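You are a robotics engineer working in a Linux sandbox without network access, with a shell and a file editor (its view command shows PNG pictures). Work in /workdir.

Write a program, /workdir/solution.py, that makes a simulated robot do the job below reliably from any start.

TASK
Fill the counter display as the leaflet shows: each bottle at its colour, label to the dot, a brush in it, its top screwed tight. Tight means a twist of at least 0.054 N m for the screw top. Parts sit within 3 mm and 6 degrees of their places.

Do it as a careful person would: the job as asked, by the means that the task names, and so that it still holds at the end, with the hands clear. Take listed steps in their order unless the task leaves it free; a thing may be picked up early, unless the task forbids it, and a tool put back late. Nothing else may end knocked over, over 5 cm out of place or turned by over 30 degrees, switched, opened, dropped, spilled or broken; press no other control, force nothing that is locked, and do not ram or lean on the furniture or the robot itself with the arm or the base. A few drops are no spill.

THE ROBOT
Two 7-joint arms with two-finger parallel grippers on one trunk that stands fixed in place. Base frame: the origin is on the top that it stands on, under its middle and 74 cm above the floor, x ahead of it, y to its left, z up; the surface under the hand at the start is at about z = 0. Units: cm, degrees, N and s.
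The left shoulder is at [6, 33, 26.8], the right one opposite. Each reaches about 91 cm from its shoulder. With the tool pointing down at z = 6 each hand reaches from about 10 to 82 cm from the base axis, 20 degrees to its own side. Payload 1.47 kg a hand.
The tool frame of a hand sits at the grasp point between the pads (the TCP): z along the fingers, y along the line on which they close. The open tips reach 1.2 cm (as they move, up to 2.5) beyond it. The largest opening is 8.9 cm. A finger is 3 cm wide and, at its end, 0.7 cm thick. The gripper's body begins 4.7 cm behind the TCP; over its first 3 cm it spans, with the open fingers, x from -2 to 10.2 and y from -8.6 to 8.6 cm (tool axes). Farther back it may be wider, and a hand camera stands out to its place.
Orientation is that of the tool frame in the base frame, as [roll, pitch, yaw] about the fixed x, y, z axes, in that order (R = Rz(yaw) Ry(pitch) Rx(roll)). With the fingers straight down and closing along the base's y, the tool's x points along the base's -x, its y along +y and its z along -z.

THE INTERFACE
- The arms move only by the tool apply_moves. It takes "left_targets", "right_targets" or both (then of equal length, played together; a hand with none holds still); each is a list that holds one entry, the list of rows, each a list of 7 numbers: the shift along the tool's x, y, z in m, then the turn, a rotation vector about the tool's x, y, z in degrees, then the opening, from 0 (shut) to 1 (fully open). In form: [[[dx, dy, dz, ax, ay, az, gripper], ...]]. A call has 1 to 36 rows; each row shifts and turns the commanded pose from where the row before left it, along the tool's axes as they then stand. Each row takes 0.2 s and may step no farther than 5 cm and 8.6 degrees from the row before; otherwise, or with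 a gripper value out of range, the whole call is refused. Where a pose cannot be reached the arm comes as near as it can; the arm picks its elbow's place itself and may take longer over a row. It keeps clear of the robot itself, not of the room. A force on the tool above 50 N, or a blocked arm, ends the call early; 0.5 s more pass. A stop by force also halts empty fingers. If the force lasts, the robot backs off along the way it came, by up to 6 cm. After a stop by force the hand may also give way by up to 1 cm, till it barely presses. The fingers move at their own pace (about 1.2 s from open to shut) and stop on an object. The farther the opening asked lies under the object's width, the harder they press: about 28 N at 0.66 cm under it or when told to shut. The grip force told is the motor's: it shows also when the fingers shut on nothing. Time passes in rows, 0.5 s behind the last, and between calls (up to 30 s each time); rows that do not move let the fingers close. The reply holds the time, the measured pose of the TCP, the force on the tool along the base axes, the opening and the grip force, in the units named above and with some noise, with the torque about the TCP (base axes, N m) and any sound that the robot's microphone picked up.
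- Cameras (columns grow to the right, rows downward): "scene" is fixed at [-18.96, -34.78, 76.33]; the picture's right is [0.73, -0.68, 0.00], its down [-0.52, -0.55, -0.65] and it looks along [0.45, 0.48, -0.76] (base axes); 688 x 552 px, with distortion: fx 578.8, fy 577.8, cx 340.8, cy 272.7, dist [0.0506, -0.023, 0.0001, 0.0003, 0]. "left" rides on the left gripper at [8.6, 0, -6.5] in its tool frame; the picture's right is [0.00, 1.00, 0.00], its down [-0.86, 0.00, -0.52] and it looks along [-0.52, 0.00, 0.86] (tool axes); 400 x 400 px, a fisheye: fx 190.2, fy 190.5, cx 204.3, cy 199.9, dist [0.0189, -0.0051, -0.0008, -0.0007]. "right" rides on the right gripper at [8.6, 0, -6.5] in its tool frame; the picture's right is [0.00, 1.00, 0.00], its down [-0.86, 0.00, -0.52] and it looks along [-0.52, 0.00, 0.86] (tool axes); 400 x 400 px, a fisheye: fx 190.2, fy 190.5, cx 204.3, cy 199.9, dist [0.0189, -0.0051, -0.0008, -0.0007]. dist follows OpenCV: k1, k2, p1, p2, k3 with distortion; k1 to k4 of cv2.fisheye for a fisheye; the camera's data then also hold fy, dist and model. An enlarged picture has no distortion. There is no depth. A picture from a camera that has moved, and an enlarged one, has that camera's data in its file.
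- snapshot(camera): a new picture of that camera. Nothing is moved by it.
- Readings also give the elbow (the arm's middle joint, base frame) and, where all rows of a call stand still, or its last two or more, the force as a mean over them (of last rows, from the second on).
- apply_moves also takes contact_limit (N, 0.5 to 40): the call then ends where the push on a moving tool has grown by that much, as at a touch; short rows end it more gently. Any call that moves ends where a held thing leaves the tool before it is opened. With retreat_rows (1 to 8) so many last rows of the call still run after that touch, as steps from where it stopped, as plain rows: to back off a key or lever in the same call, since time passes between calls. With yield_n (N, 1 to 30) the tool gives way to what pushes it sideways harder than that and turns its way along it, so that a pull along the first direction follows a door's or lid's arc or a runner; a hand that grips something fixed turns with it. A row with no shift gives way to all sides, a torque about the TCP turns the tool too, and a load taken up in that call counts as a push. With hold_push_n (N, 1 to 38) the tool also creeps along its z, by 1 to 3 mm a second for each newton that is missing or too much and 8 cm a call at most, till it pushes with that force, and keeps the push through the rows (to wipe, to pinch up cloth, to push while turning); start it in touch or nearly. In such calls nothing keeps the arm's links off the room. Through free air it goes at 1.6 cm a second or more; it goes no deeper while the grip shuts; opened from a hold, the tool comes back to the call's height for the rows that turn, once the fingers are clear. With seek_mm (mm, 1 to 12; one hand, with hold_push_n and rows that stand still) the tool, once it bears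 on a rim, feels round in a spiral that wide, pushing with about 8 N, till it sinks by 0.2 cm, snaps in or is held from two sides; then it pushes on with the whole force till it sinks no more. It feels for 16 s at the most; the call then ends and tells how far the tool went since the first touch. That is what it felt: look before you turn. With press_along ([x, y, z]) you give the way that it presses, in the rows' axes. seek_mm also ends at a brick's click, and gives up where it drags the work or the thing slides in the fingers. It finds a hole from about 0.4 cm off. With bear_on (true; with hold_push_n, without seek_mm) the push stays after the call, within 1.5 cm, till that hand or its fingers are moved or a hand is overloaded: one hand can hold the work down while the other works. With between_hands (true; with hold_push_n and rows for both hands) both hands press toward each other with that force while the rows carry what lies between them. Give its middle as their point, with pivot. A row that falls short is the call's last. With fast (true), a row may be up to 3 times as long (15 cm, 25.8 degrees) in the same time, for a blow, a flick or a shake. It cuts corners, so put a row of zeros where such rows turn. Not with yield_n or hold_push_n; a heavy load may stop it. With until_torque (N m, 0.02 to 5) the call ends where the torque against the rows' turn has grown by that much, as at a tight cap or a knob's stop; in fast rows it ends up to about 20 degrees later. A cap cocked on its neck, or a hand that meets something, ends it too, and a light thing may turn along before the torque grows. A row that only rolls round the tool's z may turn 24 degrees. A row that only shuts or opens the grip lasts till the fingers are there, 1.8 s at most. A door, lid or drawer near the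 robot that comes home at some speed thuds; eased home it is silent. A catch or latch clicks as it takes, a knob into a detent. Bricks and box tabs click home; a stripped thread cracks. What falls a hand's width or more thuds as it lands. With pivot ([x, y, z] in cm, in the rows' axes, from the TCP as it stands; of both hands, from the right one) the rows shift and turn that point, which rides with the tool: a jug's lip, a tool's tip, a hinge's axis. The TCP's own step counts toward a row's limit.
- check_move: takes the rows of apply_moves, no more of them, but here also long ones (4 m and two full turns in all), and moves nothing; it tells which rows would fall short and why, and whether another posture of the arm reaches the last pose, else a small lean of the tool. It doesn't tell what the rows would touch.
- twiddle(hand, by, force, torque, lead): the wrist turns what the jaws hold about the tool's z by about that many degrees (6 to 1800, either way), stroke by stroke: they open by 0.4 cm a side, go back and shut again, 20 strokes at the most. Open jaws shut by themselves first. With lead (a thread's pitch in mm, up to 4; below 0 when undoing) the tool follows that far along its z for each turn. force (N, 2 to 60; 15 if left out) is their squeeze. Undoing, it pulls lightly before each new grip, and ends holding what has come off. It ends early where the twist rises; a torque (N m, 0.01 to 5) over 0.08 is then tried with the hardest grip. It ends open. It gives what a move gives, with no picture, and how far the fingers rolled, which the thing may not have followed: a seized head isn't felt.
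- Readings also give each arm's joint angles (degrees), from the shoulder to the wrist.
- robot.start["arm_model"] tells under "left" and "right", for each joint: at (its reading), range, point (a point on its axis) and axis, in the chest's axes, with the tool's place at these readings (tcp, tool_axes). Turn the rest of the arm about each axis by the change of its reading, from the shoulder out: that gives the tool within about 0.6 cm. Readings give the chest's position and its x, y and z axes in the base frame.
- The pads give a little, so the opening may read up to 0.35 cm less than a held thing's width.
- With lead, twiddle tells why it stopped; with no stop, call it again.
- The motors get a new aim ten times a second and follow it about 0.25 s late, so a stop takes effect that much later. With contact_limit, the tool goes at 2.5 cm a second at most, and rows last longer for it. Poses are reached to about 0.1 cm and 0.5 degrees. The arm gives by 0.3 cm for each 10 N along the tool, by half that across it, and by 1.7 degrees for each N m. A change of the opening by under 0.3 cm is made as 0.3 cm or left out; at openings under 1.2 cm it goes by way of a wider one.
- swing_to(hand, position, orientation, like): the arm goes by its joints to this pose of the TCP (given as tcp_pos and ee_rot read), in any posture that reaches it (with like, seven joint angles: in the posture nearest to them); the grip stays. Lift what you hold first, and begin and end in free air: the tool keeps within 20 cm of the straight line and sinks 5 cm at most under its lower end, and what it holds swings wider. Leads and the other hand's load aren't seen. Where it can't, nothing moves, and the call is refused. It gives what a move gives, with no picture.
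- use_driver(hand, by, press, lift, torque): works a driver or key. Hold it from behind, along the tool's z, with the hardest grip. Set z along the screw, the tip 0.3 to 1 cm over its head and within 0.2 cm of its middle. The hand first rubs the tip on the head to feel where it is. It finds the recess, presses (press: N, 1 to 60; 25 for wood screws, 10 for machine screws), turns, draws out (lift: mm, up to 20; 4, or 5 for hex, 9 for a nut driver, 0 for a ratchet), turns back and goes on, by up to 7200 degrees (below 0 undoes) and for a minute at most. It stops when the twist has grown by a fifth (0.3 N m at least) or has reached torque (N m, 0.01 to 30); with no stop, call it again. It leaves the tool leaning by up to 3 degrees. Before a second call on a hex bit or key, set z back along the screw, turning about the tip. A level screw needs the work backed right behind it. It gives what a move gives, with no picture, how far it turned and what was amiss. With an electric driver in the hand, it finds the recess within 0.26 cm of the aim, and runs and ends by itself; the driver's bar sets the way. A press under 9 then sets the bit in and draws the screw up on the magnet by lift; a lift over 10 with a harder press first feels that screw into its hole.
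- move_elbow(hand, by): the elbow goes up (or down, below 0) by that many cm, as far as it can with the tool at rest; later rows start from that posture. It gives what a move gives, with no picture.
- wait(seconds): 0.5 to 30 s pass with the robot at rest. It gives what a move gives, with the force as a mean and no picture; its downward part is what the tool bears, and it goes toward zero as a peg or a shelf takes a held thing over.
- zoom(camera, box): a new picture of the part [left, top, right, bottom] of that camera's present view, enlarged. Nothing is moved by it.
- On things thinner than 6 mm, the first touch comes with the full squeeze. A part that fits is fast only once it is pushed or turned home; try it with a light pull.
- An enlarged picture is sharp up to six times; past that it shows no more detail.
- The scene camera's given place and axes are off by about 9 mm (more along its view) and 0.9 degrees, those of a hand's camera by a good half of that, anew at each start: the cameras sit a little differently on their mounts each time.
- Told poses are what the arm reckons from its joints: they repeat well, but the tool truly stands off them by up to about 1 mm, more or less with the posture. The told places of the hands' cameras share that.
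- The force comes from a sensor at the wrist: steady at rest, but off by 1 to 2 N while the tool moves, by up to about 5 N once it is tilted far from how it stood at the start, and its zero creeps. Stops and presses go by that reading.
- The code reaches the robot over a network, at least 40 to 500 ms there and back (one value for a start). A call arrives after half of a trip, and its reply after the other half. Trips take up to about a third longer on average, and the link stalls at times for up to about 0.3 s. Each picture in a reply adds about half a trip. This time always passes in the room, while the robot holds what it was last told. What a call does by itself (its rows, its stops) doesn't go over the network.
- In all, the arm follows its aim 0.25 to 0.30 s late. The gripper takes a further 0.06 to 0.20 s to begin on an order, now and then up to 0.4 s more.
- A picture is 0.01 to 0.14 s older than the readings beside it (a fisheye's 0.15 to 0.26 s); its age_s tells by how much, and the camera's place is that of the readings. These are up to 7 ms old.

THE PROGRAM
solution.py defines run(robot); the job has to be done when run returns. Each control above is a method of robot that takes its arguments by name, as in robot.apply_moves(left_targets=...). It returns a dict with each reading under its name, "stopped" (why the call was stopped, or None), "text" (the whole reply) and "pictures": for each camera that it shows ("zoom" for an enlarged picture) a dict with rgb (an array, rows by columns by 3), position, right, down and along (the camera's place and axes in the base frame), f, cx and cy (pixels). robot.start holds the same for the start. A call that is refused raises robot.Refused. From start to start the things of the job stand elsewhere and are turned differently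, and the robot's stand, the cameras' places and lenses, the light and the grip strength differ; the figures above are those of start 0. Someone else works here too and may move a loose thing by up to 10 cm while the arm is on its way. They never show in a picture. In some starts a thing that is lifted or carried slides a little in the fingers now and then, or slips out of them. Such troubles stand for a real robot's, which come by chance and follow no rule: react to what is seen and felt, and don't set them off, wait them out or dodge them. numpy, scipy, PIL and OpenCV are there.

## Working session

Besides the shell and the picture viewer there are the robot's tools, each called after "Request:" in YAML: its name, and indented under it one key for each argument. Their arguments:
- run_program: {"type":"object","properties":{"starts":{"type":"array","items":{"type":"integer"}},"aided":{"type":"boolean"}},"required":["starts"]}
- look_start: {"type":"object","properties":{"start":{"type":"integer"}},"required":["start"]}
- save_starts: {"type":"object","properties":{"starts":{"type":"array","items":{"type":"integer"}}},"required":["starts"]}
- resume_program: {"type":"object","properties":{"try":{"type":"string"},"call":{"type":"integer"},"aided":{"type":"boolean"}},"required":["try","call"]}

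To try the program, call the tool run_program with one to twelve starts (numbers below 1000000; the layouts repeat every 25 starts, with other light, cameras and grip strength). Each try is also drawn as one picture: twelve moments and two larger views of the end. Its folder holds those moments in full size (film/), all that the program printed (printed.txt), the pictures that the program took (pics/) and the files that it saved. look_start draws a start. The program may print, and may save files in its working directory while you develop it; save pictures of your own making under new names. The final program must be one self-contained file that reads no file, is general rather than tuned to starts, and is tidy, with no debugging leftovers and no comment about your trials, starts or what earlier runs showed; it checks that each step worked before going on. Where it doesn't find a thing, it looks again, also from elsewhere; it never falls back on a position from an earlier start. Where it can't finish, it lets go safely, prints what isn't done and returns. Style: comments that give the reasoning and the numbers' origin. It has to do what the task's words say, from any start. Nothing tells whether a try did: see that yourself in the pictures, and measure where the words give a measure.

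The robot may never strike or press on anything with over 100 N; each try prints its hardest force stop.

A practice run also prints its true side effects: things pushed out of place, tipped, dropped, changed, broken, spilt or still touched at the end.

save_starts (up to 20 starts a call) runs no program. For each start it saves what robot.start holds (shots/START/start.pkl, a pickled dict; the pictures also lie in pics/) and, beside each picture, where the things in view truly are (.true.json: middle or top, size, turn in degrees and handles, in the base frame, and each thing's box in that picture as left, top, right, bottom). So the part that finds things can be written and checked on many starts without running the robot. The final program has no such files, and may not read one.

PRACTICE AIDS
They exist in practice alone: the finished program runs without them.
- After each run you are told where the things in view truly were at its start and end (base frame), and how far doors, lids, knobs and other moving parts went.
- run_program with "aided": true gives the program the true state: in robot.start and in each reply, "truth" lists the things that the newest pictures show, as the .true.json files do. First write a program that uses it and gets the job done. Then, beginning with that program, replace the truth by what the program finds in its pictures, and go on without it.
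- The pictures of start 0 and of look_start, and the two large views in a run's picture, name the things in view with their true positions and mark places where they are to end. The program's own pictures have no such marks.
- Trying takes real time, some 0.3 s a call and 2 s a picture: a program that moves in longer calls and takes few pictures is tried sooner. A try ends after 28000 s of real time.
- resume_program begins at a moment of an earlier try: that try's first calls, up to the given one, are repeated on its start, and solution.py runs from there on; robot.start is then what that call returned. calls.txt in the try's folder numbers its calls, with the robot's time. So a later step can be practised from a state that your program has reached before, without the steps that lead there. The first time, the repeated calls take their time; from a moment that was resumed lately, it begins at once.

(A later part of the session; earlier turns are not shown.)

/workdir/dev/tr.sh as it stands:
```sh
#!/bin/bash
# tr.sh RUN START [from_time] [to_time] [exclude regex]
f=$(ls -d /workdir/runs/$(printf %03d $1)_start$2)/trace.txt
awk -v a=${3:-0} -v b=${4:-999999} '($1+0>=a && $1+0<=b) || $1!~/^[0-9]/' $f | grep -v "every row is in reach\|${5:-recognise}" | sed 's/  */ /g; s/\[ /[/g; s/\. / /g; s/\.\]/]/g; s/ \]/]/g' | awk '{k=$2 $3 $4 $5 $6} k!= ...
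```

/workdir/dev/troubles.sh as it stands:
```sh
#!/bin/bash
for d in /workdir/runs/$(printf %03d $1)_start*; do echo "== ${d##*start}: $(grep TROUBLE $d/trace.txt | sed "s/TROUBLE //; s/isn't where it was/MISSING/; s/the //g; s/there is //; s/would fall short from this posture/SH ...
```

Request:
run_program:
  starts: [412,413,414,415,416,417,418,419,420,421,422,423]
  aided: true

```text
start 412: the program ran to its end; ended at 1943 s after 1021 calls; force stops 0; side effects: none; picture: runs/061_start412/film.png
truly, at the start (base frame, cm): counter display middle [23.5, -20.0, 1.1], turned -90.0 degrees; square bottle middle [7.1, 17.1, 2.5], turned -156.0 degrees; bottle brush insert middle [21.2, -41.9, 3.4], turned -97.0 degrees; square bottle middle [24.9, -59.2, 2.5], turned 70.0 degrees; bottle brush insert middle [20.7, -45.4, 3.4], turned -97.0 degrees; square bottle middle [26.8, 12.1, 2.5], turned 7.0 degrees; bottle brush insert middle [20.3, -48.9, 3.4], turned -97.0 degrees; square bottle middle [10.4, 2.6, 2.5], turned 124.0 degrees; bottle brush insert middle [25.1, -42.4, 3.4], turned -97.0 degrees; square bottle middle [28.6, 19.6, 2.5], turned 153.0 degrees; bottle brush insert middle [24.7, -45.9, 3.4], turned -97.0 degrees; square bottle middle [17.2, -57.9, 2.5], turned -37.0 degrees; bottle brush insert middle [24.3, -49.3, 3.4], turned -97.0 degrees; header card middle [31.9, -47.7, 6.1], turned -91.0 degrees; screw top middle [11.5, -9.1, 1.0], turned 104.0 degrees; screw top middle [18.1, 0.5, 1.0], turned 141.0 degrees
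truly, at the end (base frame, cm): counter display middle [23.5, -20.0, 1.1], turned -90.0 degrees; square bottle middle [23.5, -7.5, 3.7], turned -89.0 degrees; square bottle middle [23.5, -12.5, 3.7], turned -89.0 degrees; square bottle middle [23.5, -17.5, 3.7], turned -89.0 degrees; square bottle middle [23.6, -22.5, 3.7], turned -89.0 degrees; square bottle middle [23.5, -27.5, 3.7], turned -90.0 degrees; square bottle middle [23.6, -32.5, 3.7], turned -89.0 degrees; header card middle [27.7, -20.0, 6.3], turned -90.0 degrees; screw top middle [23.6, -22.5, 6.7], turned 110.0 degrees; screw top middle [23.5, -12.5, 6.7], turned -163.0 degrees; screw top middle [23.5, -27.5, 6.7], turned -102.0 degrees; screw top middle [23.6, -32.5, 6.7], turned -83.0 degrees; screw top middle [23.5, -7.5, 6.7], turned 98.0 degrees; screw top middle [23.5, -17.5, 6.7], turned -53.0 degrees
The display is filled.

start 413: the program ran to its end; ended at 2532 s after 1239 calls; force stops 0; side effects: none; picture: runs/061_start413/film.png
truly, at the start (base frame, cm): counter display middle [23.2, -0.6, 1.1], turned -85.0 degrees; square bottle middle [12.9, 40.9, 2.5], turned 80.0 degrees; bottle brush insert middle [22.5, -21.0, 3.4], turned -99.0 degrees; square bottle middle [9.7, -12.7, 2.5], turned 169.0 degrees; bottle brush insert middle [22.0, -24.5, 3.4], turned -99.0 degrees; square bottle middle [14.5, 27.6, 2.5], turned -159.0 degrees; bottle brush insert middle [21.4, -27.9, 3.4], turned -99.0 degrees; square bottle middle [21.1, 33.4, 2.5], turned -99.0 degrees; bottle brush insert middle [26.5, -21.6, 3.4], turned -99.0 degrees; square bottle middle [15.7, 34.8, 2.5], turned 4.0 degrees; bottle brush insert middle [25.9, -25.1, 3.4], turned -99.0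 degrees; square bottle middle [25.1, -36.4, 2.5], turned -23.0 degrees; bottle brush insert middle [25.4, -28.6, 3.4], turned -99.0 degrees; header card middle [35.6, -29.7, 6.1], turned -88.0 degrees; screw top middle [12.5, 10.0, 1.0], turned 140.0 degrees; screw top middle [12.5, 21.7, 1.7], turned -62.0 degrees
truly, at the end (base frame, cm): counter display middle [23.2, -0.6, 1.1], turned -85.0 degrees; square bottle middle [22.1, 11.8, 3.7], turned -84.0 degrees; square bottle middle [22.6, 6.8, 3.7], turned -84.0 degrees; square bottle middle [23.0, 1.9, 3.7], turned -84.0 degrees; square bottle middle [23.4, -3.1, 3.7], turned -84.0 degrees; square bottle middle [23.9, -8.1, 3.7], turned -84.0 degrees; square bottle middle [24.3, -13.1, 3.7], turned -84.0 degrees; header card middle [27.4, -0.2, 6.3], turned -85.0 degrees; screw top middle [23.0, 1.9, 6.7], turned 142.0 degrees; screw top middle [23.9, -8.1, 6.7], turned -156.0 degrees; screw top middle [22.6, 6.8, 6.7], turned -79.0 degrees; screw top middle [23.4, -3.1, 6.7], turned -57.0 degrees; screw top middle [22.1, 11.8, 6.7], turned -174.0 degrees; screw top middle [24.3, -13.1, 6.7], turned 89.0 degrees
The display is filled.

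start 414: the program ran to its end; ended at 1952 s after 1098 calls; force stops 0; side effects: none; picture: runs/061_start414/film.png
truly, at the start (base frame, cm): counter display middle [22.1, 13.4, 1.1], turned 9.0 degrees; bottle brush insert middle [22.6, 1.3, 3.4], turned -98.0 degrees; square bottle middle [12.3, -8.2, 2.5], turned -147.0 degrees; bottle brush insert middle [22.1, -2.1, 3.4], turned -98.0 degrees; square bottle middle [25.2, 55.0, 2.5], turned -147.0 degrees; bottle brush insert middle [21.6, -5.6, 3.4], turned -98.0 degrees; square bottle middle [9.4, 50.6, 2.5], turned 23.0 degrees; bottle brush insert middle [26.5, 0.8, 3.4], turned -98.0 degrees; square bottle middle [33.6, 60.5, 2.5], turned 178.0 degrees; bottle brush insert middle [26.0, -2.7, 3.4], turned -98.0 degrees; square bottle middle [25.1, -15.5, 2.5], turned -5.0 degrees; bottle brush insert middle [25.5, -6.2, 3.4], turned -98.0 degrees; header card middle [34.9, -9.4, 6.1], turned -104.0 degrees; screw top middle [31.9, 28.6, 1.0], turned 99.0 degrees; screw top middle [21.3, 41.3, 1.0], turned 96.0 degrees; screw top middle [25.6, 32.4, 1.0], turned -173.0 degrees
truly, at the end (base frame, cm): counter display middle [22.1, 13.4, 1.1], turned 9.0 degrees; square bottle middle [9.7, 11.4, 3.7], turned 10.0 degrees; square bottle middle [14.7, 12.2, 3.7], turned 10.0 degrees; bottle brush insert middle [19.6, 13.0, 4.5], turned -79.0 degrees; square bottle middle [19.6, 13.0, 3.7], turned 10.0 degrees; bottle brush insert middle [29.5, 14.6, 4.5], turned -48.0 degrees; square bottle middle [24.5, 13.8, 3.7], turned 10.0 degrees; square bottle middle [29.5, 14.6, 3.7], turned 10.0 degrees; bottle brush insert middle [24.5, 13.8, 4.5], turned -108.0 degrees; square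 bottle middle [34.4, 15.4, 3.7], turned 10.0 degrees; bottle brush insert middle [34.4, 15.4, 4.5], turned -50.0 degrees; header card middle [21.4, 17.6, 6.3], turned 9.0 degrees; screw top middle [9.7, 11.4, 6.7], turned 149.0 degrees; screw top middle [19.6, 13.0, 6.7], turned 84.0 degrees; screw top middle [14.7, 12.2, 6.7], turned -90.0 degrees; screw top middle [29.5, 14.6, 6.7], turned -73.0 degrees
The display is filled.

start 415: the program ran to its end; ended at 1850 s after 1127 calls; force stops 0; side effects: none; picture: runs/061_start415/film.png
truly, at the start (base frame, cm): counter display middle [21.5, -21.1, 1.1], turned -90.0 degrees; square bottle middle [9.5, 18.5, 2.5], turned -177.0 degrees; bottle brush insert middle [22.7, -43.8, 3.4], turned -84.0 degrees; square bottle middle [15.8, -48.8, 2.5], turned 5.0 degrees; bottle brush insert middle [23.0, -47.3, 3.4], turned -84.0 degrees; square bottle middle [45.3, 8.0, 2.5], turned -140.0 degrees; bottle brush insert middle [23.4, -50.8, 3.4], turned -84.0 degrees; square bottle middle [21.7, 16.8, 2.5], turned -85.0 degrees; bottle brush insert middle [26.6, -43.4, 3.4], turned -84.0 degrees; square bottle middle [36.1, 11.0, 2.5], turned -144.0 degrees; bottle brush insert middle [27.0, -46.9, 3.4], turned -84.0 degrees; square bottle middle [20.6, -57.5, 2.5], turned -69.0 degrees; bottle brush insert middle [27.4, -50.4, 3.4], turned -84.0 degrees; header card middle [36.1, -46.5, 6.1], turned -84.0 degrees; screw top middle [6.5, -6.1, 1.0], turned 16.0 degrees; screw top middle [17.3, 0.0, 1.7], turned -120.0 degrees
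truly, at the end (base frame, cm): counter display middle [21.6, -21.2, 1.1], turned -90.0 degrees; square bottle middle [21.6, -8.7, 3.7], turned -90.0 degrees; bottle brush insert middle [21.6, -8.7, 4.5], turned 60.0 degrees; square bottle middle [21.6, -13.6, 3.7], turned -89.0 degrees; bottle brush insert middle [21.6, -18.7, 4.5], turned 87.0 degrees; square bottle middle [21.5, -18.7, 3.7], turned -89.0 degrees; bottle brush insert middle [21.6, -33.6, 4.5], turned -56.0 degrees; square bottle middle [21.5, -23.7, 3.7], turned -89.0 degrees; bottle brush insert middle [21.5, -13.7, 4.5], turned 61.0 degrees; square bottle middle [21.5, -28.7, 3.7], turned -89.0 degrees; bottle brush insert middle [21.5, -23.7, 4.5], turned -30.0 degrees; square bottle middle [21.5, -33.6, 3.7], turned -89.0 degrees; bottle brush insert middle [21.5, -28.7, 4.5], turned -28.0 degrees; header card middle [25.8, -21.2, 6.3], turned -90.0 degrees; screw top middle [21.5, -23.7, 6.7], turned -67.0 degrees; screw top middle [21.6, -13.6, 6.7], turned -143.0 degrees
The display is filled.

start 416: the program ran to its end; ended at 2320 s after 1206 calls; force stops 0; side effects: none; picture: runs/061_start416/film.png
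truly, at the start (base frame, cm): counter display middle [17.3, -18.7, 1.1], turned 7.0 degrees; square bottle middle [17.1, 29.4, 2.5], turned 2.0 degrees; bottle brush insert middle [20.4, -37.6, 3.4], turned -78.0 degrees; square bottle middle [26.9, -55.0, 2.5], turned -89.0 degrees; square bottle middle [30.9, 11.2, 2.5], turned 35.0 degrees; square bottle middle [17.8, 17.8, 2.5], turned 104.0 degrees; bottle brush insert middle [24.4, -36.7, 3.4], turned -78.0 degrees; square bottle middle [28.8, 26.0, 2.5], turned -124.0 degrees; bottle brush insert middle [25.1, -40.2, 3.4], turned -78.0 degrees; square bottle middle [20.1, -58.2, 2.5], turned -123.0 degrees; header card middle [36.5, -38.5, 6.1], turned -58.0 degrees; screw top middle [17.0, -0.8, 1.0], turned 16.0 degrees; screw top middle [9.1, 1.5, 1.0], turned -179.0 degrees; screw top middle [27.0, -3.9, 1.7], turned -109.0 degrees; screw top middle [21.3, 10.6, 1.7], turned -77.0 degrees; screw top middle [41.1, -8.2, 1.0], turned 42.0 degrees
truly, at the end (base frame, cm): counter display middle [17.3, -18.7, 1.1], turned 7.0 degrees; square bottle middle [4.9, -20.2, 3.7], turned 8.0 degrees; bottle brush insert middle [4.9, -20.3, 4.5], turned 39.0 degrees; square bottle middle [9.9, -19.6, 3.7], turned 8.0 degrees; bottle brush insert middle [14.9, -18.9, 4.5], turned 16.0 degrees; square bottle middle [14.9, -19.0, 3.7], turned 8.0 degrees; bottle brush insert middle [29.7, -17.1, 4.5], turned -25.0 degrees; square bottle middle [19.8, -18.3, 3.7], turned 8.0 degrees; bottle brush insert middle [9.9, -19.6, 4.5], turned -16.0 degrees; square bottle middle [24.7, -17.7, 3.7], turned 8.0 degrees; bottle brush insert middle [19.8, -18.4, 4.5], turned -15.0 degrees; square bottle middle [29.7, -17.1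, 3.7], turned 8.0 degrees; bottle brush insert middle [24.7, -17.7, 4.5], turned 9.0 degrees; header card middle [16.9, -14.5, 6.3], turned 7.0 degrees; screw top middle [9.9, -19.6, 6.7], turned 154.0 degrees; screw top middle [14.9, -19.0, 6.7], turned -16.0 degrees
The display is filled.

start 417: the program ran to its end; ended at 2049 s after 1074 calls; force stops 0; side effects: none; picture: runs/061_start417/film.png
truly, at the start (base frame, cm): counter display middle [25.8, 10.9, 1.1], turned -1.0 degrees; square bottle middle [25.1, 42.1, 2.5], turned 56.0 degrees; bottle brush insert middle [16.3, -15.1, 3.4], turned -70.0 degrees; square bottle middle [4.7, -18.5, 2.5], turned -2.0 degrees; bottle brush insert middle [17.5, -18.4, 3.4], turned -70.0 degrees; square bottle middle [31.3, 28.0, 2.5], turned -105.0 degrees; bottle brush insert middle [18.7, -21.6, 3.4], turned -70.0 degrees; square bottle middle [18.6, 36.1, 2.5], turned -21.0 degrees; bottle brush insert middle [20.0, -13.7, 3.4], turned -70.0 degrees; square bottle middle [45.4, 37.9, 2.5], turned 16.0 degrees; bottle brush insert middle [21.2, -17.0, 3.4], turned -70.0 degrees; square bottle middle [42.3, -26.9, 2.5], turned 19.0 degrees; bottle brush insert middle [22.4, -20.3, 3.4], turned -70.0 degrees; header card middle [37.5, -11.1, 6.1], turned -101.0 degrees; screw top middle [4.9, 21.5, 1.0], turned 95.0 degrees; screw top middle [15.7, 20.5, 1.0], turned 77.0 degrees
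truly, at the end (base frame, cm): counter display middle [25.8, 10.9, 1.1], turned -1.0 degrees; square bottle middle [13.3, 11.1, 3.7], turned -1.0 degrees; bottle brush insert middle [18.3, 11.1, 4.5], turned -30.0 degrees; square bottle middle [18.3, 11.0, 3.7], turned 0.0 degrees; bottle brush insert middle [28.3, 10.9, 4.5], turned -29.0 degrees; square bottle middle [23.3, 11.0, 3.7], turned 0.0 degrees; bottle brush insert middle [38.3, 10.7, 4.5], turned -59.0 degrees; square bottle middle [28.3, 10.9, 3.7], turned 0.0 degrees; square bottle middle [33.3, 10.8, 3.7], turned 0.0 degrees; square bottle middle [38.3, 10.7, 3.7], turned 0.0 degrees; header card middle [25.9, 15.1, 6.3], turned -1.0 degrees; screw top middle [38.3, 10.7, 6.7], turned 110.0 degrees; screw top middle [18.3, 11.0, 6.7], turned -69.0 degrees; screw top middle [23.3, 11.0, 6.7], turned -63.0 degrees; screw top middle [33.3, 10.8, 6.7], turned 177.0 degrees; screw top middle [28.3, 10.9, 6.7], turned -98.0 degrees
The display is filled.

start 418: the program ran to its end; ended at 1959 s after 1111 calls; force stops 0; side effects: none; picture: runs/061_start418/film.png
truly, at the start (base frame, cm): counter display middle [21.3, -1.6, 1.1], turned -89.0 degrees; square bottle middle [9.5, 23.9, 2.5], turned -108.0 degrees; bottle brush insert middle [16.0, -25.7, 3.4], turned -74.0 degrees; square bottle middle [22.2, -41.2, 2.5], turned 70.0 degrees; bottle brush insert middle [17.0, -29.1, 3.4], turned -74.0 degrees; square bottle middle [27.3, 35.4, 2.5], turned 111.0 degrees; bottle brush insert middle [17.9, -32.5, 3.4], turned -74.0 degrees; square bottle middle [6.1, 16.9, 2.5], turned 146.0 degrees; bottle brush insert middle [19.9, -24.6, 3.4], turned -74.0 degrees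; square bottle middle [40.8, 21.3, 2.5], turned -41.0 degrees; bottle brush insert middle [20.8, -28.0, 3.4], turned -74.0 degrees; square bottle middle [42.2, -31.8, 2.5], turned -167.0 degrees; bottle brush insert middle [21.8, -31.4, 3.4], turned -74.0 degrees; header card middle [33.2, -25.2, 6.1], turned -95.0 degrees; screw top middle [5.1, 10.7, 1.0], turned -173.0 degrees; screw top middle [13.8, 27.3, 1.7], turned -88.0 degrees
truly, at the end (base frame, cm): counter display middle [20.5, -1.2, 1.1], turned -91.0 degrees; square bottle middle [20.8, 11.3, 3.7], turned -91.0 degrees; bottle brush insert middle [22.5, 5.1, 2.6], turned -50.0 degrees; square bottle middle [20.7, 6.3, 3.7], turned -91.0 degrees; bottle brush insert middle [20.5, -3.7, 4.5], turned 96.0 degrees; square bottle middle [20.5, 1.3, 3.7], turned -90.0 degrees; bottle brush insert middle [20.2, -13.7, 4.5], turned 30.0 degrees; square bottle middle [20.5, -3.7, 3.7], turned -91.0 degrees; bottle brush insert middle [20.8, 11.2, 4.5], turned 2.0 degrees; square bottle middle [20.3, -8.7, 3.7], turned -90.0 degrees; bottle brush insert middle [20.5, 1.2, 4.5], turned 32.0 degrees; square bottle middle [20.2, -13.7, 3.7], turned -90.0 degrees; bottle brush insert middle [20.3, -8.7, 4.5], turned -2.0 degrees; header card middle [24.7, -1.3, 6.3], turned -91.0 degrees; screw top middle [20.5, -3.7, 6.7], turned -43.0 degrees; screw top middle [20.3, -8.7, 6.7], turned 156.0 degrees
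The display is filled.

start 419: the program ran to its end; ended at 1656 s after 1024 calls; force stops 0; side effects: none; picture: runs/061_start419/film.png
truly, at the start (base frame, cm): counter display middle [26.3, 4.5, 1.1], turned 34.0 degrees; square bottle middle [27.6, 39.0, 2.5], turned -103.0 degrees; bottle brush insert middle [13.7, -15.3, 3.4], turned -66.0 degrees; square bottle middle [2.3, -23.8, 2.5], turned 177.0 degrees; bottle brush insert middle [15.1, -18.5, 3.4], turned -66.0 degrees; square bottle middle [42.3, 29.4, 2.5], turned 46.0 degrees; bottle brush insert middle [16.6, -21.7, 3.4], turned -66.0 degrees; square bottle middle [20.8, 31.0, 2.5], turned 128.0 degrees; bottle brush insert middle [17.3, -13.7, 3.4], turned -66.0 degrees; square bottle middle [22.2, 48.0, 2.5], turned 167.0 degrees; bottle brush insert middle [18.8, -16.9, 3.4], turned -66.0 degrees; square bottle middle [21.3, -32.1, 2.5], turned 73.0 degrees; bottle brush insert middle [20.2, -20.1, 3.4], turned -66.0 degrees; header card middle [33.4, -21.6, 6.1], turned -63.0 degrees; screw top middle [14.6, 21.3, 1.0], turned 77.0 degrees; screw top middle [3.5, 15.6, 1.0], turned 33.0 degrees
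truly, at the end (base frame, cm): counter display middle [26.3, 4.5, 1.1], turned 34.0 degrees; square bottle middle [15.9, -2.5, 3.7], turned 35.0 degrees; bottle brush insert middle [20.1, 0.2, 4.5], turned -55.0 degrees; square bottle middle [20.1, 0.3, 3.7], turned 35.0 degrees; bottle brush insert middle [28.3, 5.9, 4.5], turned -54.0 degrees; square bottle middle [24.2, 3.1, 3.7], turned 35.0 degrees; bottle brush insert middle [36.6, 11.5, 4.5], turned -54.0 degrees; square bottle middle [28.3, 5.9, 3.7], turned 35.0 degrees; bottle brush insert middle [15.9, -2.5, 4.5], turned -56.0 degrees; square bottle middle [32.5, 8.7, 3.7], turned 35.0 degrees; bottle brush insert middle [24.2, 3.1, 4.5], turned -57.0 degrees; square bottle middle [36.6, 11.5, 3.7], turned 35.0 degrees; bottle brush insert middle [32.5, 8.7, 4.5], turned -85.0 degrees; header card middle [23.9, 7.9, 6.3], turned 34.0 degrees; screw top middle [28.3, 5.9, 6.7], turned -64.0 degrees; screw top middle [20.1, 0.3, 6.7], turned 135.0 degrees
The display is filled.

start 420: the program ran to its end; ended at 1995 s after 1120 calls; force stops 0; side effects: none; picture: runs/061_start420/film.png
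truly, at the start (base frame, cm): counter display middle [26.4, 4.0, 1.1], turned -179.0 degrees; square bottle middle [12.7, 49.6, 2.5], turned -68.0 degrees; bottle brush insert middle [18.9, -6.0, 3.4], turned -85.0 degrees; square bottle middle [0.5, -19.1, 2.5], turned -59.0 degrees; bottle brush insert middle [19.2, -9.5, 3.4], turned -85.0 degrees; square bottle middle [16.9, 32.3, 2.5], turned -97.0 degrees; bottle brush insert middle [19.5, -13.0, 3.4], turned -85.0 degrees; square bottle middle [12.3, 41.7, 2.5], turned -100.0 degrees; bottle brush insert middle [22.9, -5.7, 3.4], turned -85.0 degrees; square bottle middle [28.2, 49.0, 2.5], turned 95.0 degrees; bottle brush insert middle [23.2, -9.1, 3.4], turned -85.0 degrees; square bottle middle [10.6, -24.9, 2.5], turned -103.0 degrees; bottle brush insert middle [23.5, -12.6, 3.4], turned -85.0 degrees; header card middle [39.0, -12.2, 6.1], turned -85.0 degrees; screw top middle [8.9, 15.0, 1.0], turned -37.0 degrees; screw top middle [-0.4, 24.6, 1.0], turned 89.0 degrees
truly, at the end (base frame, cm): counter display middle [26.4, 4.0, 1.1], turned -179.0 degrees; square bottle middle [38.9, 4.2, 3.7], turned -178.0 degrees; square bottle middle [33.9, 4.1, 3.7], turned -178.0 degrees; square bottle middle [29.0, 4.0, 3.7], turned -178.0 degrees; square bottle middle [23.9, 3.9, 3.7], turned -178.0 degrees; square bottle middle [19.0, 3.8, 3.7], turned -178.0 degrees; square bottle middle [13.9, 3.7, 3.7], turned -178.0 degrees; header card middle [26.6, -0.3, 6.3], turned -179.0 degrees; screw top middle [38.9, 4.2, 6.7], turned 118.0 degrees; screw top middle [23.9, 3.9, 6.7], turned -85.0 degrees; screw top middle [29.0, 4.0, 6.7], turned -81.0 degrees; screw top middle [19.0, 3.8, 6.7], turned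 -86.0 degrees; screw top middle [33.9, 4.1, 6.7], turned -112.0 degrees; screw top middle [13.9, 3.7, 6.7], turned 32.0 degrees
The display is filled.

start 421: the program ran to its end; ended at 1822 s after 1178 calls; force stops 0; side effects: none; picture: runs/061_start421/film.png
truly, at the start (base frame, cm): counter display middle [23.5, 20.0, 1.1], turned -90.0 degrees; square bottle middle [13.8, 57.0, 2.5], turned -101.0 degrees; bottle brush insert middle [10.0, 0.8, 3.4], turned -99.0 degrees; square bottle middle [17.5, -16.8, 2.5], turned -148.0 degrees; bottle brush insert middle [9.4, -2.7, 3.4], turned -99.0 degrees; square bottle middle [19.2, 56.3, 2.5], turned -82.0 degrees; bottle brush insert middle [8.9, -6.2, 3.4], turned -99.0 degrees; square bottle middle [18.0, 50.1, 2.5], turned 24.0 degrees; bottle brush insert middle [13.9, 0.2, 3.4], turned -99.0 degrees; square bottle middle [34.0, 61.6, 2.5], turned -10.0 degrees; bottle brush insert middle [13.4, -3.3, 3.4], turned -99.0 degrees; square bottle middle [32.1, -13.1, 2.5], turned -68.0 degrees; bottle brush insert middle [12.9, -6.8, 3.4], turned -99.0 degrees; header card middle [41.4, 4.6, 6.1], turned -105.0 degrees; screw top middle [8.0, 23.3, 1.0], turned -79.0 degrees; screw top middle [3.3, 41.2, 1.0], turned -87.0 degrees
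truly, at the end (base frame, cm): counter display middle [23.5, 20.0, 1.1], turned -90.0 degrees; square bottle middle [23.5, 32.5, 3.7], turned -89.0 degrees; square bottle middle [23.5, 27.5, 3.7], turned -89.0 degrees; square bottle middle [23.5, 22.5, 3.7], turned -89.0 degrees; square bottle middle [23.5, 17.5, 3.7], turned -89.0 degrees; square bottle middle [23.5, 12.5, 3.7], turned -89.0 degrees; square bottle middle [23.5, 7.5, 3.7], turned -89.0 degrees; header card middle [27.8, 19.9, 6.3], turned -90.0 degrees; screw top middle [23.5, 32.5, 6.7], turned 111.0 degrees; screw top middle [23.5, 12.5, 6.7], turned -78.0 degrees; screw top middle [23.5, 22.5, 6.7], turned -102.0 degrees; screw top middle [23.5, 27.5, 6.7], turned 113.0 degrees; screw top middle [23.5, 17.5, 6.7], turned -73.0 degrees; screw top middle [23.5, 7.5, 6.7], turned -97.0 degrees
The display is filled.

start 422: the program ran to its end; ended at 1559 s after 1005 calls; force stops 0; side effects: none; picture: runs/061_start422/film.png
truly, at the start (base frame, cm): counter display middle [20.7, 15.9, 1.1], turned 167.0 degrees; square bottle middle [7.7, 61.3, 2.5], turned 8.0 degrees; bottle brush insert middle [20.6, 2.7, 3.4], turned -104.0 degrees; square bottle middle [13.3, -14.6, 2.5], turned -100.0 degrees; bottle brush insert middle [19.8, -0.7, 3.4], turned -104.0 degrees; square bottle middle [35.8, 49.5, 2.5], turned -141.0 degrees; bottle brush insert middle [18.9, -4.1, 3.4], turned -104.0 degrees; square bottle middle [21.2, 57.8, 2.5], turned -115.0 degrees; bottle brush insert middle [24.5, 1.7, 3.4], turned -104.0 degrees; square bottle middle [46.5, 54.9, 2.5], turned 102.0 degrees; bottle brush insert middle [23.7, -1.7, 3.4], turned -104.0 degrees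; square bottle middle [20.7, -23.7, 2.5], turned 171.0 degrees; bottle brush insert middle [22.8, -5.1, 3.4], turned -104.0 degrees; header card middle [37.2, -4.9, 6.1], turned -100.0 degrees; screw top middle [16.9, 40.4, 1.0], turned 99.0 degrees; screw top middle [7.8, 46.7, 1.0], turned -52.0 degrees
truly, at the end (base frame, cm): counter display middle [20.7, 15.9, 1.1], turned 167.0 degrees; square bottle middle [32.9, 13.1, 3.7], turned 167.0 degrees; bottle brush insert middle [20.6, 2.7, 3.4], turned -104.0 degrees; square bottle middle [28.0, 14.2, 3.7], turned 166.0 degrees; bottle brush insert middle [19.8, -0.7, 3.4], turned -104.0 degrees; square bottle middle [23.1, 15.3, 3.7], turned 167.0 degrees; bottle brush insert middle [18.9, -4.1, 3.4], turned -104.0 degrees; square bottle middle [18.3, 16.4, 3.7], turned 167.0 degrees; bottle brush insert middle [24.5, 1.7, 3.4], turned -104.0 degrees; bottle brush insert middle [23.7, -1.7, 3.4], turned -104.0 degrees; square bottle middle [8.5, 18.7, 3.7], turned 167.0 degrees; bottle brush insert middle [22.8, -5.1, 3.4], turned -104.0 degrees; header card middle [37.2, -4.9, 6.1], turned -100.0 degrees; screw top middle [16.9, 40.4, 1.0], turned 99.0 degrees; screw top middle [29.4, 28.3, 1.0], turned -92.0 degrees; screw top middle [33.5, 34.1, 1.7], turned -96.0 degrees
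Not done: 1 x bottle, 6 x brush, 6 x top, 1 x card, as a bottle can't be found or brought to its place.

start 423: the program ran to its end; ended at 1688 s after 1015 calls; force stops 0; side effects: none; picture: runs/061_start423/film.png
truly, at the start (base frame, cm): counter display middle [23.1, -0.6, 1.1], turned 172.0 degrees; bottle brush insert middle [20.0, -19.2, 3.4], turned -119.0 degrees; square bottle middle [30.1, -37.7, 2.5], turned -170.0 degrees; bottle brush insert middle [18.2, -22.2, 3.4], turned -119.0 degrees; square bottle middle [33.8, 20.5, 2.5], turned -21.0 degrees; bottle brush insert middle [16.5, -25.3, 3.4], turned -119.0 degrees; square bottle middle [9.1, 19.9, 2.5], turned -71.0 degrees; bottle brush insert middle [23.4, -21.1, 3.4], turned -119.0 degrees; square bottle middle [35.1, 36.0, 2.5], turned -84.0 degrees; bottle brush insert middle [21.7, -24.2, 3.4], turned -119.0 degrees; square bottle middle [42.0, -37.8, 2.5], turned 132.0 degrees; bottle brush insert middle [20.0, -27.2, 3.4], turned -119.0 degrees; header card middle [37.7, -19.0, 6.1], turned -68.0 degrees; screw top middle [16.5, 11.7, 1.0], turned -175.0 degrees; screw top middle [25.0, 30.4, 1.7], turned -86.0 degrees; screw top middle [21.4, 20.1, 1.0], turned 37.0 degrees
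truly, at the end (base frame, cm): counter display middle [23.1, -0.6, 1.1], turned 172.0 degrees; square bottle middle [35.5, -2.3, 3.7], turned 172.0 degrees; bottle brush insert middle [35.5, -2.3, 4.5], turned 26.0 degrees; square bottle middle [30.5, -1.6, 3.7], turned 173.0 degrees; bottle brush insert middle [25.6, -0.9, 4.5], turned -41.0 degrees; square bottle middle [25.6, -0.9, 3.7], turned 173.0 degrees; square bottle middle [20.6, -0.2, 3.7], turned 173.0 degrees; square bottle middle [15.6, 0.4, 3.7], turned 173.0 degrees; square bottle middle [10.7, 1.1, 3.7], turned 173.0 degrees; header card middle [22.5, -4.7, 6.3], turned 172.0 degrees; screw top middle [35.5, -2.3, 6.7], turned 83.0 degrees; screw top middle [10.7, 1.1, 6.7], turned -150.0 degrees; screw top middle [20.6, -0.2, 6.7], turned 86.0 degrees; screw top middle [15.6, 0.4, 6.7], turned 45.0 degrees; screw top middle [25.6, -0.9, 6.7], turned 87.0 degrees; screw top middle [30.5, -1.6, 6.7], turned -106.0 degrees
The display is filled.
```

```bash
cd /workdir; W=300 dev/troubles.sh 61 | cut -c1-400; echo; W=170 dev/tr.sh 61 418 560 1300 | grep -v "back \|TEXT" | head -110
```

```text
== 412: 
== 413: 388 a bottle MISSING;585,903,
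== 414: 1191 a top MISSING;
== 415: 326 bottle doesn't go into its pocket;415 a bottle MISSING;
== 416: 771 a bottle MISSING;
== 417: 
== 418: 923 a top MISSING;
== 419: 287 a bottle MISSING;
== 420: 382 a bottle MISSING;
== 421: 261 a bottle MISSING;
== 422: 577 a bottle MISSING;
== 423: 

563 sought -0.33 [4.3 -3.3 2.8]
569 DONE bottle 5 (array([-1.38, 0.47, 0.65]), -90.0, 0)
580 marks bottle [nan 0.08 nan nan]
592 marks bottle [2.43 0.08 nan nan]
592 plan home 2.3
592 TAKE bottle 1 [22.19 -41.18 1.85] right lean 15.0 [-27 -30 2 164 -0 62 -5]
597 confirm bottle 0.79 [-0.06 -0.01 0] 0.2 0.73
604 gripped bottle right 2.81 [0.03 0.02 -0.01]
605 PUT home 2.3 [21.18 5.83 1.2] [27 -6 48 142 -16 39 -94]
614 dots [0, 1, 2, 3] [0.52 0.53 0] -2.01
621 feel bottle 0.89
623 pressed -0.37 [-0.4 -2.7 6.6]
629 DONE bottle 6 (array([0.04, -0.06, 0.65]), -91.0, 0)
629 plan home 2.3
629 TAKE brush 0 [19.78 -24.46 5.5] right lean 15.0 [32 -44 -1 165 0 74 2]
652 confirm brush 0.73 [0.2 -0.14 -0] 0.0 0.77
658 gripped brush right 1.18 [-0.03 0.02 0.06]
660 PUT home 2.3 [20.74 11.36 1.9] [75 13 -0 110 -8 70 -26]
666 dots [0, 1, 2] [-0.06 -0.08 0] -0.34
674 feel brush 0.0 0.0 -0.05
678 DONE brush 1 (array([-0.01, -0.1 , -2.1]), 1.0, 0)
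678 plan home 2.3
678 TAKE brush 1 [15.9 -25.43 5.5] right lean 30.0 [37 -28 4 158 -0 81 -4]
692 confirm brush 0.73 [0.21 -0.25 -0] 0.0 0.58
699 gripped brush right 1.18 [-0 -0.01 -0]
700 PUT home 2.3 [20.71 6.3 1.9] [76 19 -2 103 -7 87 -13]
704 dots [0, 1, 2, 3] [-0.01 -0 0] -0.17
709 feel brush 0.0 0.0 4.17
713 feel brush -0.25 0.0 4.16
718 feel brush 0.25 0.0 3.05
722 feel brush 0.0 -0.25 3.13
726 feel brush 0.0 0.25 2.95
731 feel brush -0.5 0.0 2.81
737 feel brush 0.5 0.0 0.12
741 DONE brush 2 (array([-0.01, -1.59, -1.9]), -31.0, 17)
741 plan home 2.3
741 TAKE brush 2 [20.63 -27.86 5.5] right lean 15.0 [20 -46 3 166 -0 75 -8]
766 confirm brush 0.8 [0.22 -0.14 -0] 0.0 0.77
773 gripped brush right 1.18 [0.04 -0.05 0]
774 PUT home 2.3 [20.59 1.29 1.9] [70 -8 4 137 -15 60 -52]
778 dots [0, 1, 2, 3, 4, 5] [0.02 0.02 0] 0.01
785 feel brush 0.0 0.0 -0.04
789 DONE brush 3 (array([0.03, -0.01, -2.1]), 31.0, 0)
789 plan home 3.8
789 TAKE brush 3 [16.75 -28.82 5.5] right lean 30.0 [21 -31 4 159 0 81 -5]
800 confirm brush 0.72 [0.3 -0.27 -0] 0.0 0.58
806 gripped brush right 1.18 [0.01 0.01 -0.01]
808 PUT home 2.3 [20.45 -3.69 1.9] [41 -43 41 166 0 34 -116]
815 dots [0, 1, 2, 3, 4] [-0.03 0 0] 0.04
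822 feel brush 0.0 0.0 -0.03
826 DONE brush 4 (array([0.05, 0.02, -2.1]), 92.0, 0)
826 plan home 2.3
826 TAKE brush 4 [21.48 -31.25 5.5] right lean 15.0 [7 -47 6 167 -0 75 -18]
846 confirm brush 0.8 [0.28 -0.12 -0] 0.0 0.77
853 gripped brush right 1.18 [0.02 0.03 -0.01]
854 PUT home 2.3 [20.34 -8.72 1.9] [57 -23 9 150 -7 65 -36]
858 dots [3, 4, 5] [-0.01 -0.05 0] -0.04
865 feel brush 0.0 0.0 -0.03
869 DONE brush 5 (array([0.02, 0.03, -2.1]), -1.0, 0)
869 plan home 3.8
869 TAKE brush 5 [17.6 -32.22 5.5] right lean 30.0 [3 -32 -11 160 0 81 12]
877 confirm brush 0.79 [0.28 -0.34 -0] 0.0 0.58
883 gripped brush right 1.18 [-0.02 0.02 -0.04]
885 PUT home 2.3 [20.26 -13.73 1.9] [61 -16 4 145 -11 80 -19]
889 dots [4, 5] [-0.02 0.05 0] -0.03
896 feel brush 0.0 0.0 -0.02
899 DONE brush 6 (array([-0.01, 0.05, -2.1]), 30.0, 0)
903 marks top [2.23 nan]
903 plan shift 2.3
903 TAKE top 0 [36.29 -1.15 0.95] right lean 90.0 [46 6 -0 134 -0 40 -132]
914 confirm top 0.95 [0.07 0.07 0] 0.01 0.88
920 gripped top right 1.11 [0.03 0.01 0.04]
923 TROUBLE a top isn't where it was
943 spots [0.96 0.84 0.77 0.76 0.7 0.7 0.69 0.68 0.65 0.61 0.51 0.46 0.42 0.41 0.4 0.37 0.35 0.18]
948 found top [44.4 3.4 0.95] 0.0 (array([-30.6 , 23.9 , 0.75]), -88.0, 0)
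955 marks top [1.73 nan]
955 plan shift 2.3
955 TAKE top 0 [44.4 3.4 0.95] right lean 90.0 [55 20 -1 117 -35 47 -69]
972 confirm top 0.95 [0.08 0.01 0] 0.27 0.64
979 gripped top right 3.4 [0.03 -0.03 0.01]
980 PUT shift 2.3 [36.13 1.54 0.95] [65 12 -7 126 -34 46 -66]
996 set down top -0.03 [-0.3 0.4 0.5]
1000 plan home 2.3
1000 TAKE top 0 [37 3 0.95] left lean 58.0 [11 8 14 135 41 49 53]
1018 confirm top 0.83 [-0.02 0.01 0] 0.14 0.5
1024 gripped top left 1.89 [0.06 0.02 -0.03]
1025 PUT home 2.3 [20.82 11.25 5.5] [14 -21 -7 163 51 77 -144]
1027 REFUSED swing_to it found no way there; nothing moved [13.61 -21.34 -6.65 163.24 50.59 76.65 -143.74] [12.9, 6.4, 14.7, 135.1, 41.9, 49.2, 55.7] [62.2, -25.4, 0.4, 5
1034 dots [2, 3, 4, 5] [-0.04 0.04 0] 0.04
1047 feel top 0.03 0.06
1049 pressed -0.87 [-2.1 0.2 7.3]
1055 TIGHTEN left [37 -41 19 161 14 59 162] 0.0
1064 dots [0, 1, 2] [0.07 -0.05 0] -0.05
1070 gripped top left 1.89 [-0.01 0 -0.06]
1133 screw tight 720.4 [0 0.04 0.06 0.06 0.08 0.09]
1141 DONE top 1 (array([-15.73, -0.58, -6.2]), -173.0, 90)
1141 plan home 2.3
1141 TAKE top 1 [30.93 13.37 1.7] left lean 0.03 [38 -18 0 157 0 41 143]
1150 confirm top 0.89 [-0 0.06 0] 0.0 0.87
1156 gripped top left 1.89 [-0.02 -0.02 -0.01]
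1157 PUT home 2.3 [20.71 6.28 5.5] [61 -28 0 155 0 53 165]
1162 dots [0, 1, 2, 3] [0 0 0] -0.03
1174 feel top 0.02 0.46
1177 pressed -0.89 [-1.1 0.8 6.8]
1183 TIGHTEN left [61 -28 0 155 0 53 150] 0.0
1186 dots [0, 1, 2] [-0.03 0.02 0] 0.05
1192 gripped top left 1.89 [0.04 0 -0.09]
1254 screw tight 714.6 [0 0.08 0.09]
1262 DONE top 2 (array([-15.59, 4.45, -6.2]), -173.0, 90)
1267 marks top [1.91 nan]
```

```bash
cd /workdir; cat dev/pics.py; python3 dev/pics.py 61 418 650 790
```

```text
from env import *
# pics.py RUN START t0 t1 [filter tag] [cols] [size]
r=Run(f'/workdir/runs/{int(sys.argv[1]):03d}_start{sys.argv[2]}'); tag=sys.argv[5] if len(sys.argv)>5 else ''
I=[i for i,e in enumerate(r.log) if float(sys.argv[3])<=e['t']<=float(sys.argv[4]) and (not tag or e['tag'] in tag.split(',') or e['up'] in tag.split(','))]
mont([r.files[i] for i in I][:30],'/workdir/view/a.png',int(sys.argv[6]) if len(sys.argv)>6 else 5,int(sys.argv[7]) if len(sys.argv)>7 else 280,['%d %d %s'%(i,r.log[i]['t'],r.log[i]['tag'] if r.log[i]['tag']!='close_up' else r.log[i]['up']) for i in I])
```

View /workdir/view/a.png

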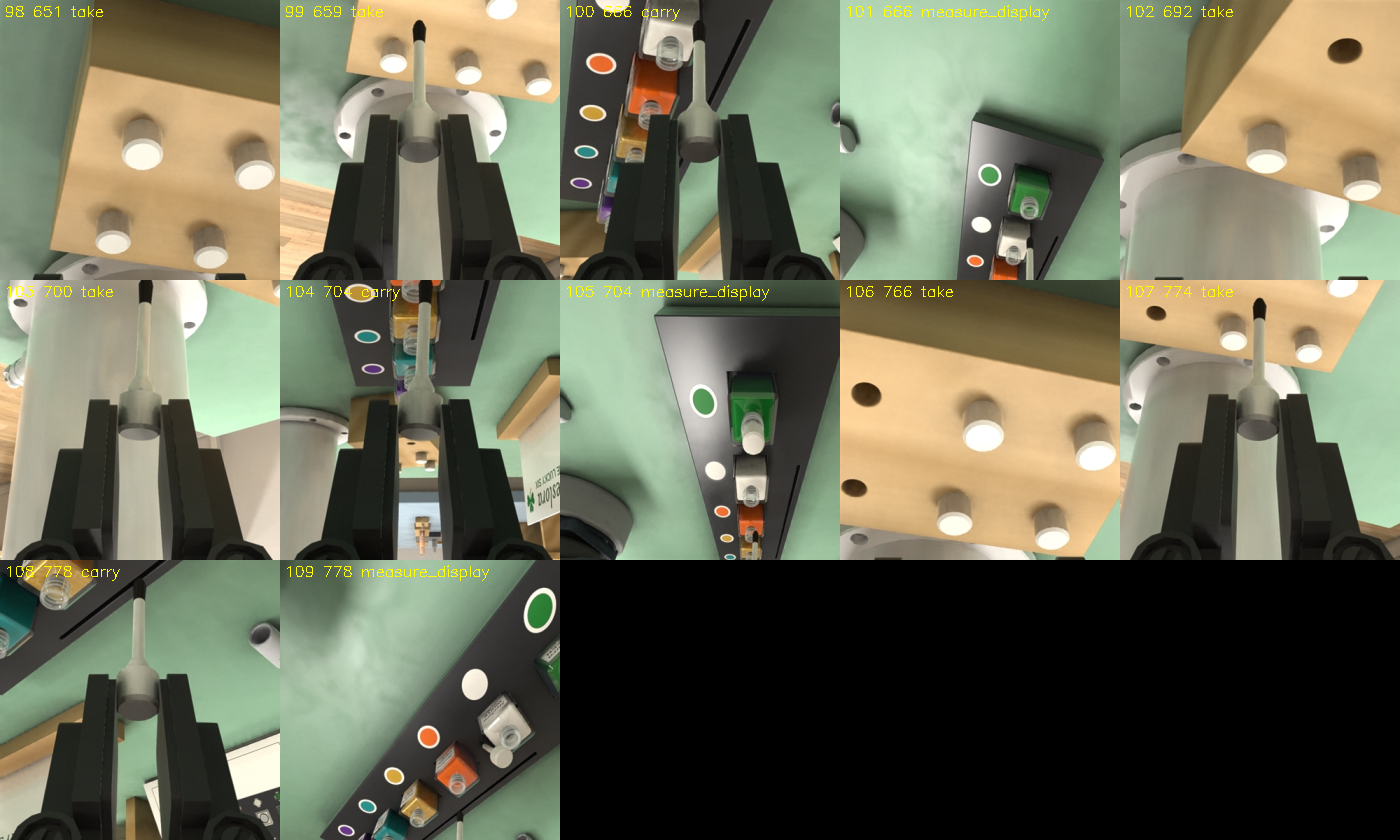

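```bash
cd /workdir; python3 - <<'E'
import glob,re
n=0
for f in sorted(glob.glob('runs/0[4-6]*/trace.txt')):
    seq=[]
    for l in open(f):
        if 'feel brush' in l: seq.append(' '.join(l.split()[3:6]))
        elif seq and 'TEXT' not in l:
            n+=1
            if len(seq)>1 or abs(float(seq[0].split()[2]))>.15: print(f[5:18],l.split()[0],' | '.join(seq),'->',' '.join(l.split()[1:])[:70])
            seq=[]
print(n)
E
W=170 dev/tr.sh 61 422 440 2000 | grep -v "back \|TEXT" | head -60
```

```text
044_start150/ 552 0.0 0.0 0.84 -> DONE brush 1 (array([ 0.04, -0.02, -2.1 ]), 98.0, 0)
044_start150/ 695 0.0 0.0 0.2 -> DONE brush 3 (array([ 0.01, 0.09, -2.1 ]), -94.0, 0)
044_start151/ 1297 0.0 0.0 0.76 -> DONE brush 5 (array([ 0.09, 0.1 , -2.1 ]), -49.0, 0)
044_start152/ 674 0.0 0.0 0.75 -> DONE brush 2 (array([-0. , 0.02, -2.1 ]), -34.0, 0)
044_start152/ 864 0.0 0.0 0.77 -> DONE brush 5 (array([ 0.02, -0.23, -2.1 ]), 12.0, 0)
044_start153/ 2591 0.0 0.0 0.24 -> DONE brush 5 (array([ 0.04, 0. , -2.1 ]), 157.0, 0)
044_start159/ 902 0.0 0.0 0.41 -> DONE brush 4 (array([ 0.01, 0.12, -2.1 ]), -167.0, 0)
044_start159/ 971 0.0 0.0 0.72 -> DONE brush 5 (array([-0.04, 0.05, -2.1 ]), 128.0, 0)
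044_start160/ 1667 0.0 0.0 0.73 -> DONE brush 5 (array([ 0.14, 0.06, -2.1 ]), 35.0, 0)
044_start163/ 1744 0.0 0.0 3.06 | -0.25 0.0 3.06 | 0.25 0.0 2.99 | 0.0 -0.25 2.99 | 0.0 0.25 2.8 | -0.5 0.0 2.96 | 0.5 0.0 0.13 -> DONE brush 4 (array([ 0.37, 1.7 , -1.9 ]), -136.0, 22)
057_start343/ 729 0.0 0.0 4.12 | -0.25 0.0 -0.06 -> DONE brush 4 (array([-0.07, 0.09, -2.1 ]), 36.0, 0)
061_start418/ 741 0.0 0.0 4.17 | -0.25 0.0 4.16 | 0.25 0.0 3.05 | 0.0 -0.25 3.13 | 0.0 0.25 2.95 | -0.5 0.0 2.81 | 0.5 0.0 0.12 -> DONE brush 2 (array([-0.01, -1.59, -1.9 ]), -31.0, 17)
577
443 dots [1, 2] [-0.05 -0.04 0] -0.01
452 feel bottle -0.01
455 DONE bottle 3 (array([0.01, 0.03, 0.65]), 167.0, 0)
463 marks bottle [nan nan nan 0.12]
467 marks bottle [1.94 nan nan 0.12]
467 plan home 2.3
467 TAKE bottle 5 [20.64 -23.66 1.85] left lean 15.0 [83 47 -8 66 -0 81 -22]
477 confirm bottle 0.87 [-0.02 0.09 0] 0.03 0.72
483 gripped bottle left 2.81 [0.02 0 0.07]
485 PUT home 2.3 [8.48 18.69 1.2] [82 -50 6 172 0 73 -18]
496 dots [4, 5] [-0.01 0.01 0] 0.0
504 feel bottle 0.25
507 DONE bottle 4 (array([0.02, -0 , 0.65]), 167.0, 0)
513 marks bottle [nan 0.23 nan nan]
517 marks bottle [2.12 nan nan 0.23]
517 plan home 2.3
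517 TAKE bottle 3 [21.28 57.76 1.85] left lean 15.0 [-48 -7 -11 144 -0 58 5]
524 confirm bottle 0.81 [0 -0.04 0] 0.18 0.72
530 gripped bottle left 2.81 [-0.01 -0.05 -0.01]
532 PUT home 2.3 [18.22 16.42 1.2] [47 -34 -3 164 7 63 28]
540 dots [2, 3, 4] [-0.01 -0.04 0] -0.04
548 feel bottle 0.0
552 DONE bottle 5 (array([0.09, 0.01, 0.65]), 167.0, 0)
560 marks bottle [nan nan 0.13 nan]
568 marks bottle [nan 0.13 0.09 0.08]
568 plan stand 2.3
568 TAKE bottle 4 [46.45 54.79 1.85] left lean 58.0 [-26 -5 -15 164 141 40 -166]
577 confirm bottle 0.0 [-0.1 -0.1 0] 0.0 0.89
577 TROUBLE a bottle isn't where it was
601 spots [0.91 0.79 0.78 0.73 0.72 0.66 0.66 0.66 0.64 0.55 0.54 0.25 0.23 0.2 0.19 0.18 0.16 0.16]
689 spots [0.76 0.17 0.17 0.16 0.16 0.15 0.15 0.14 0.14 0.13 0.13]
828 REFUSED swing_to it found no way there; nothing moved [116.26 -9.94 -9.05 97.5 -14.27 47.84 21.82] [116.5, -33.2, -7.3, 78.1, -16.6, 59.8, 41.5] [-149.3, -24.9, -0.7,
1003 spots [0.77 0.17 0.15 0.15 0.15 0.15 0.15 0.14 0.14 0.13 0.13 0.12]
1162 view failed there is no free way for the left arm
1318 spots [0.77 0.17 0.16 0.16 0.15 0.14 0.14 0.14 0.14 0.13 0.13 0.13 0.12 0.12 0.12]
1483 REFUSED swing_to it found no way there; nothing moved [116.69 -12.04 -8.45 99.42 -14.86 45.78 44.74] [116.8, -37.2, -6.3, 81.0, -17.1, 56.6, 86.3] [-151.6, -25.2, -0
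1505 OTHER POSTURE [21.95 -86.2 -36.26 140.16 -33.33 70.76 18.2] [-14.3 -63.7 -27.8 142.3 6.7 61.2 -16.5]
1554 REPORT square bottle (-0.0 0.1 z3.7 y0 t0) (0.0 0.1 z3.7 y-1 t0) (0.0 0.1 z3.7 y0 t0) (-0.0 0.2 z3.7 y0 t0) (0.0 0.1 z3.7 y0 t0)
1554 REPORT bottle brush insert
1554 REPORT screw top
1554 REPORT header card
1559 END real 1092.1 cpu 136.37
```

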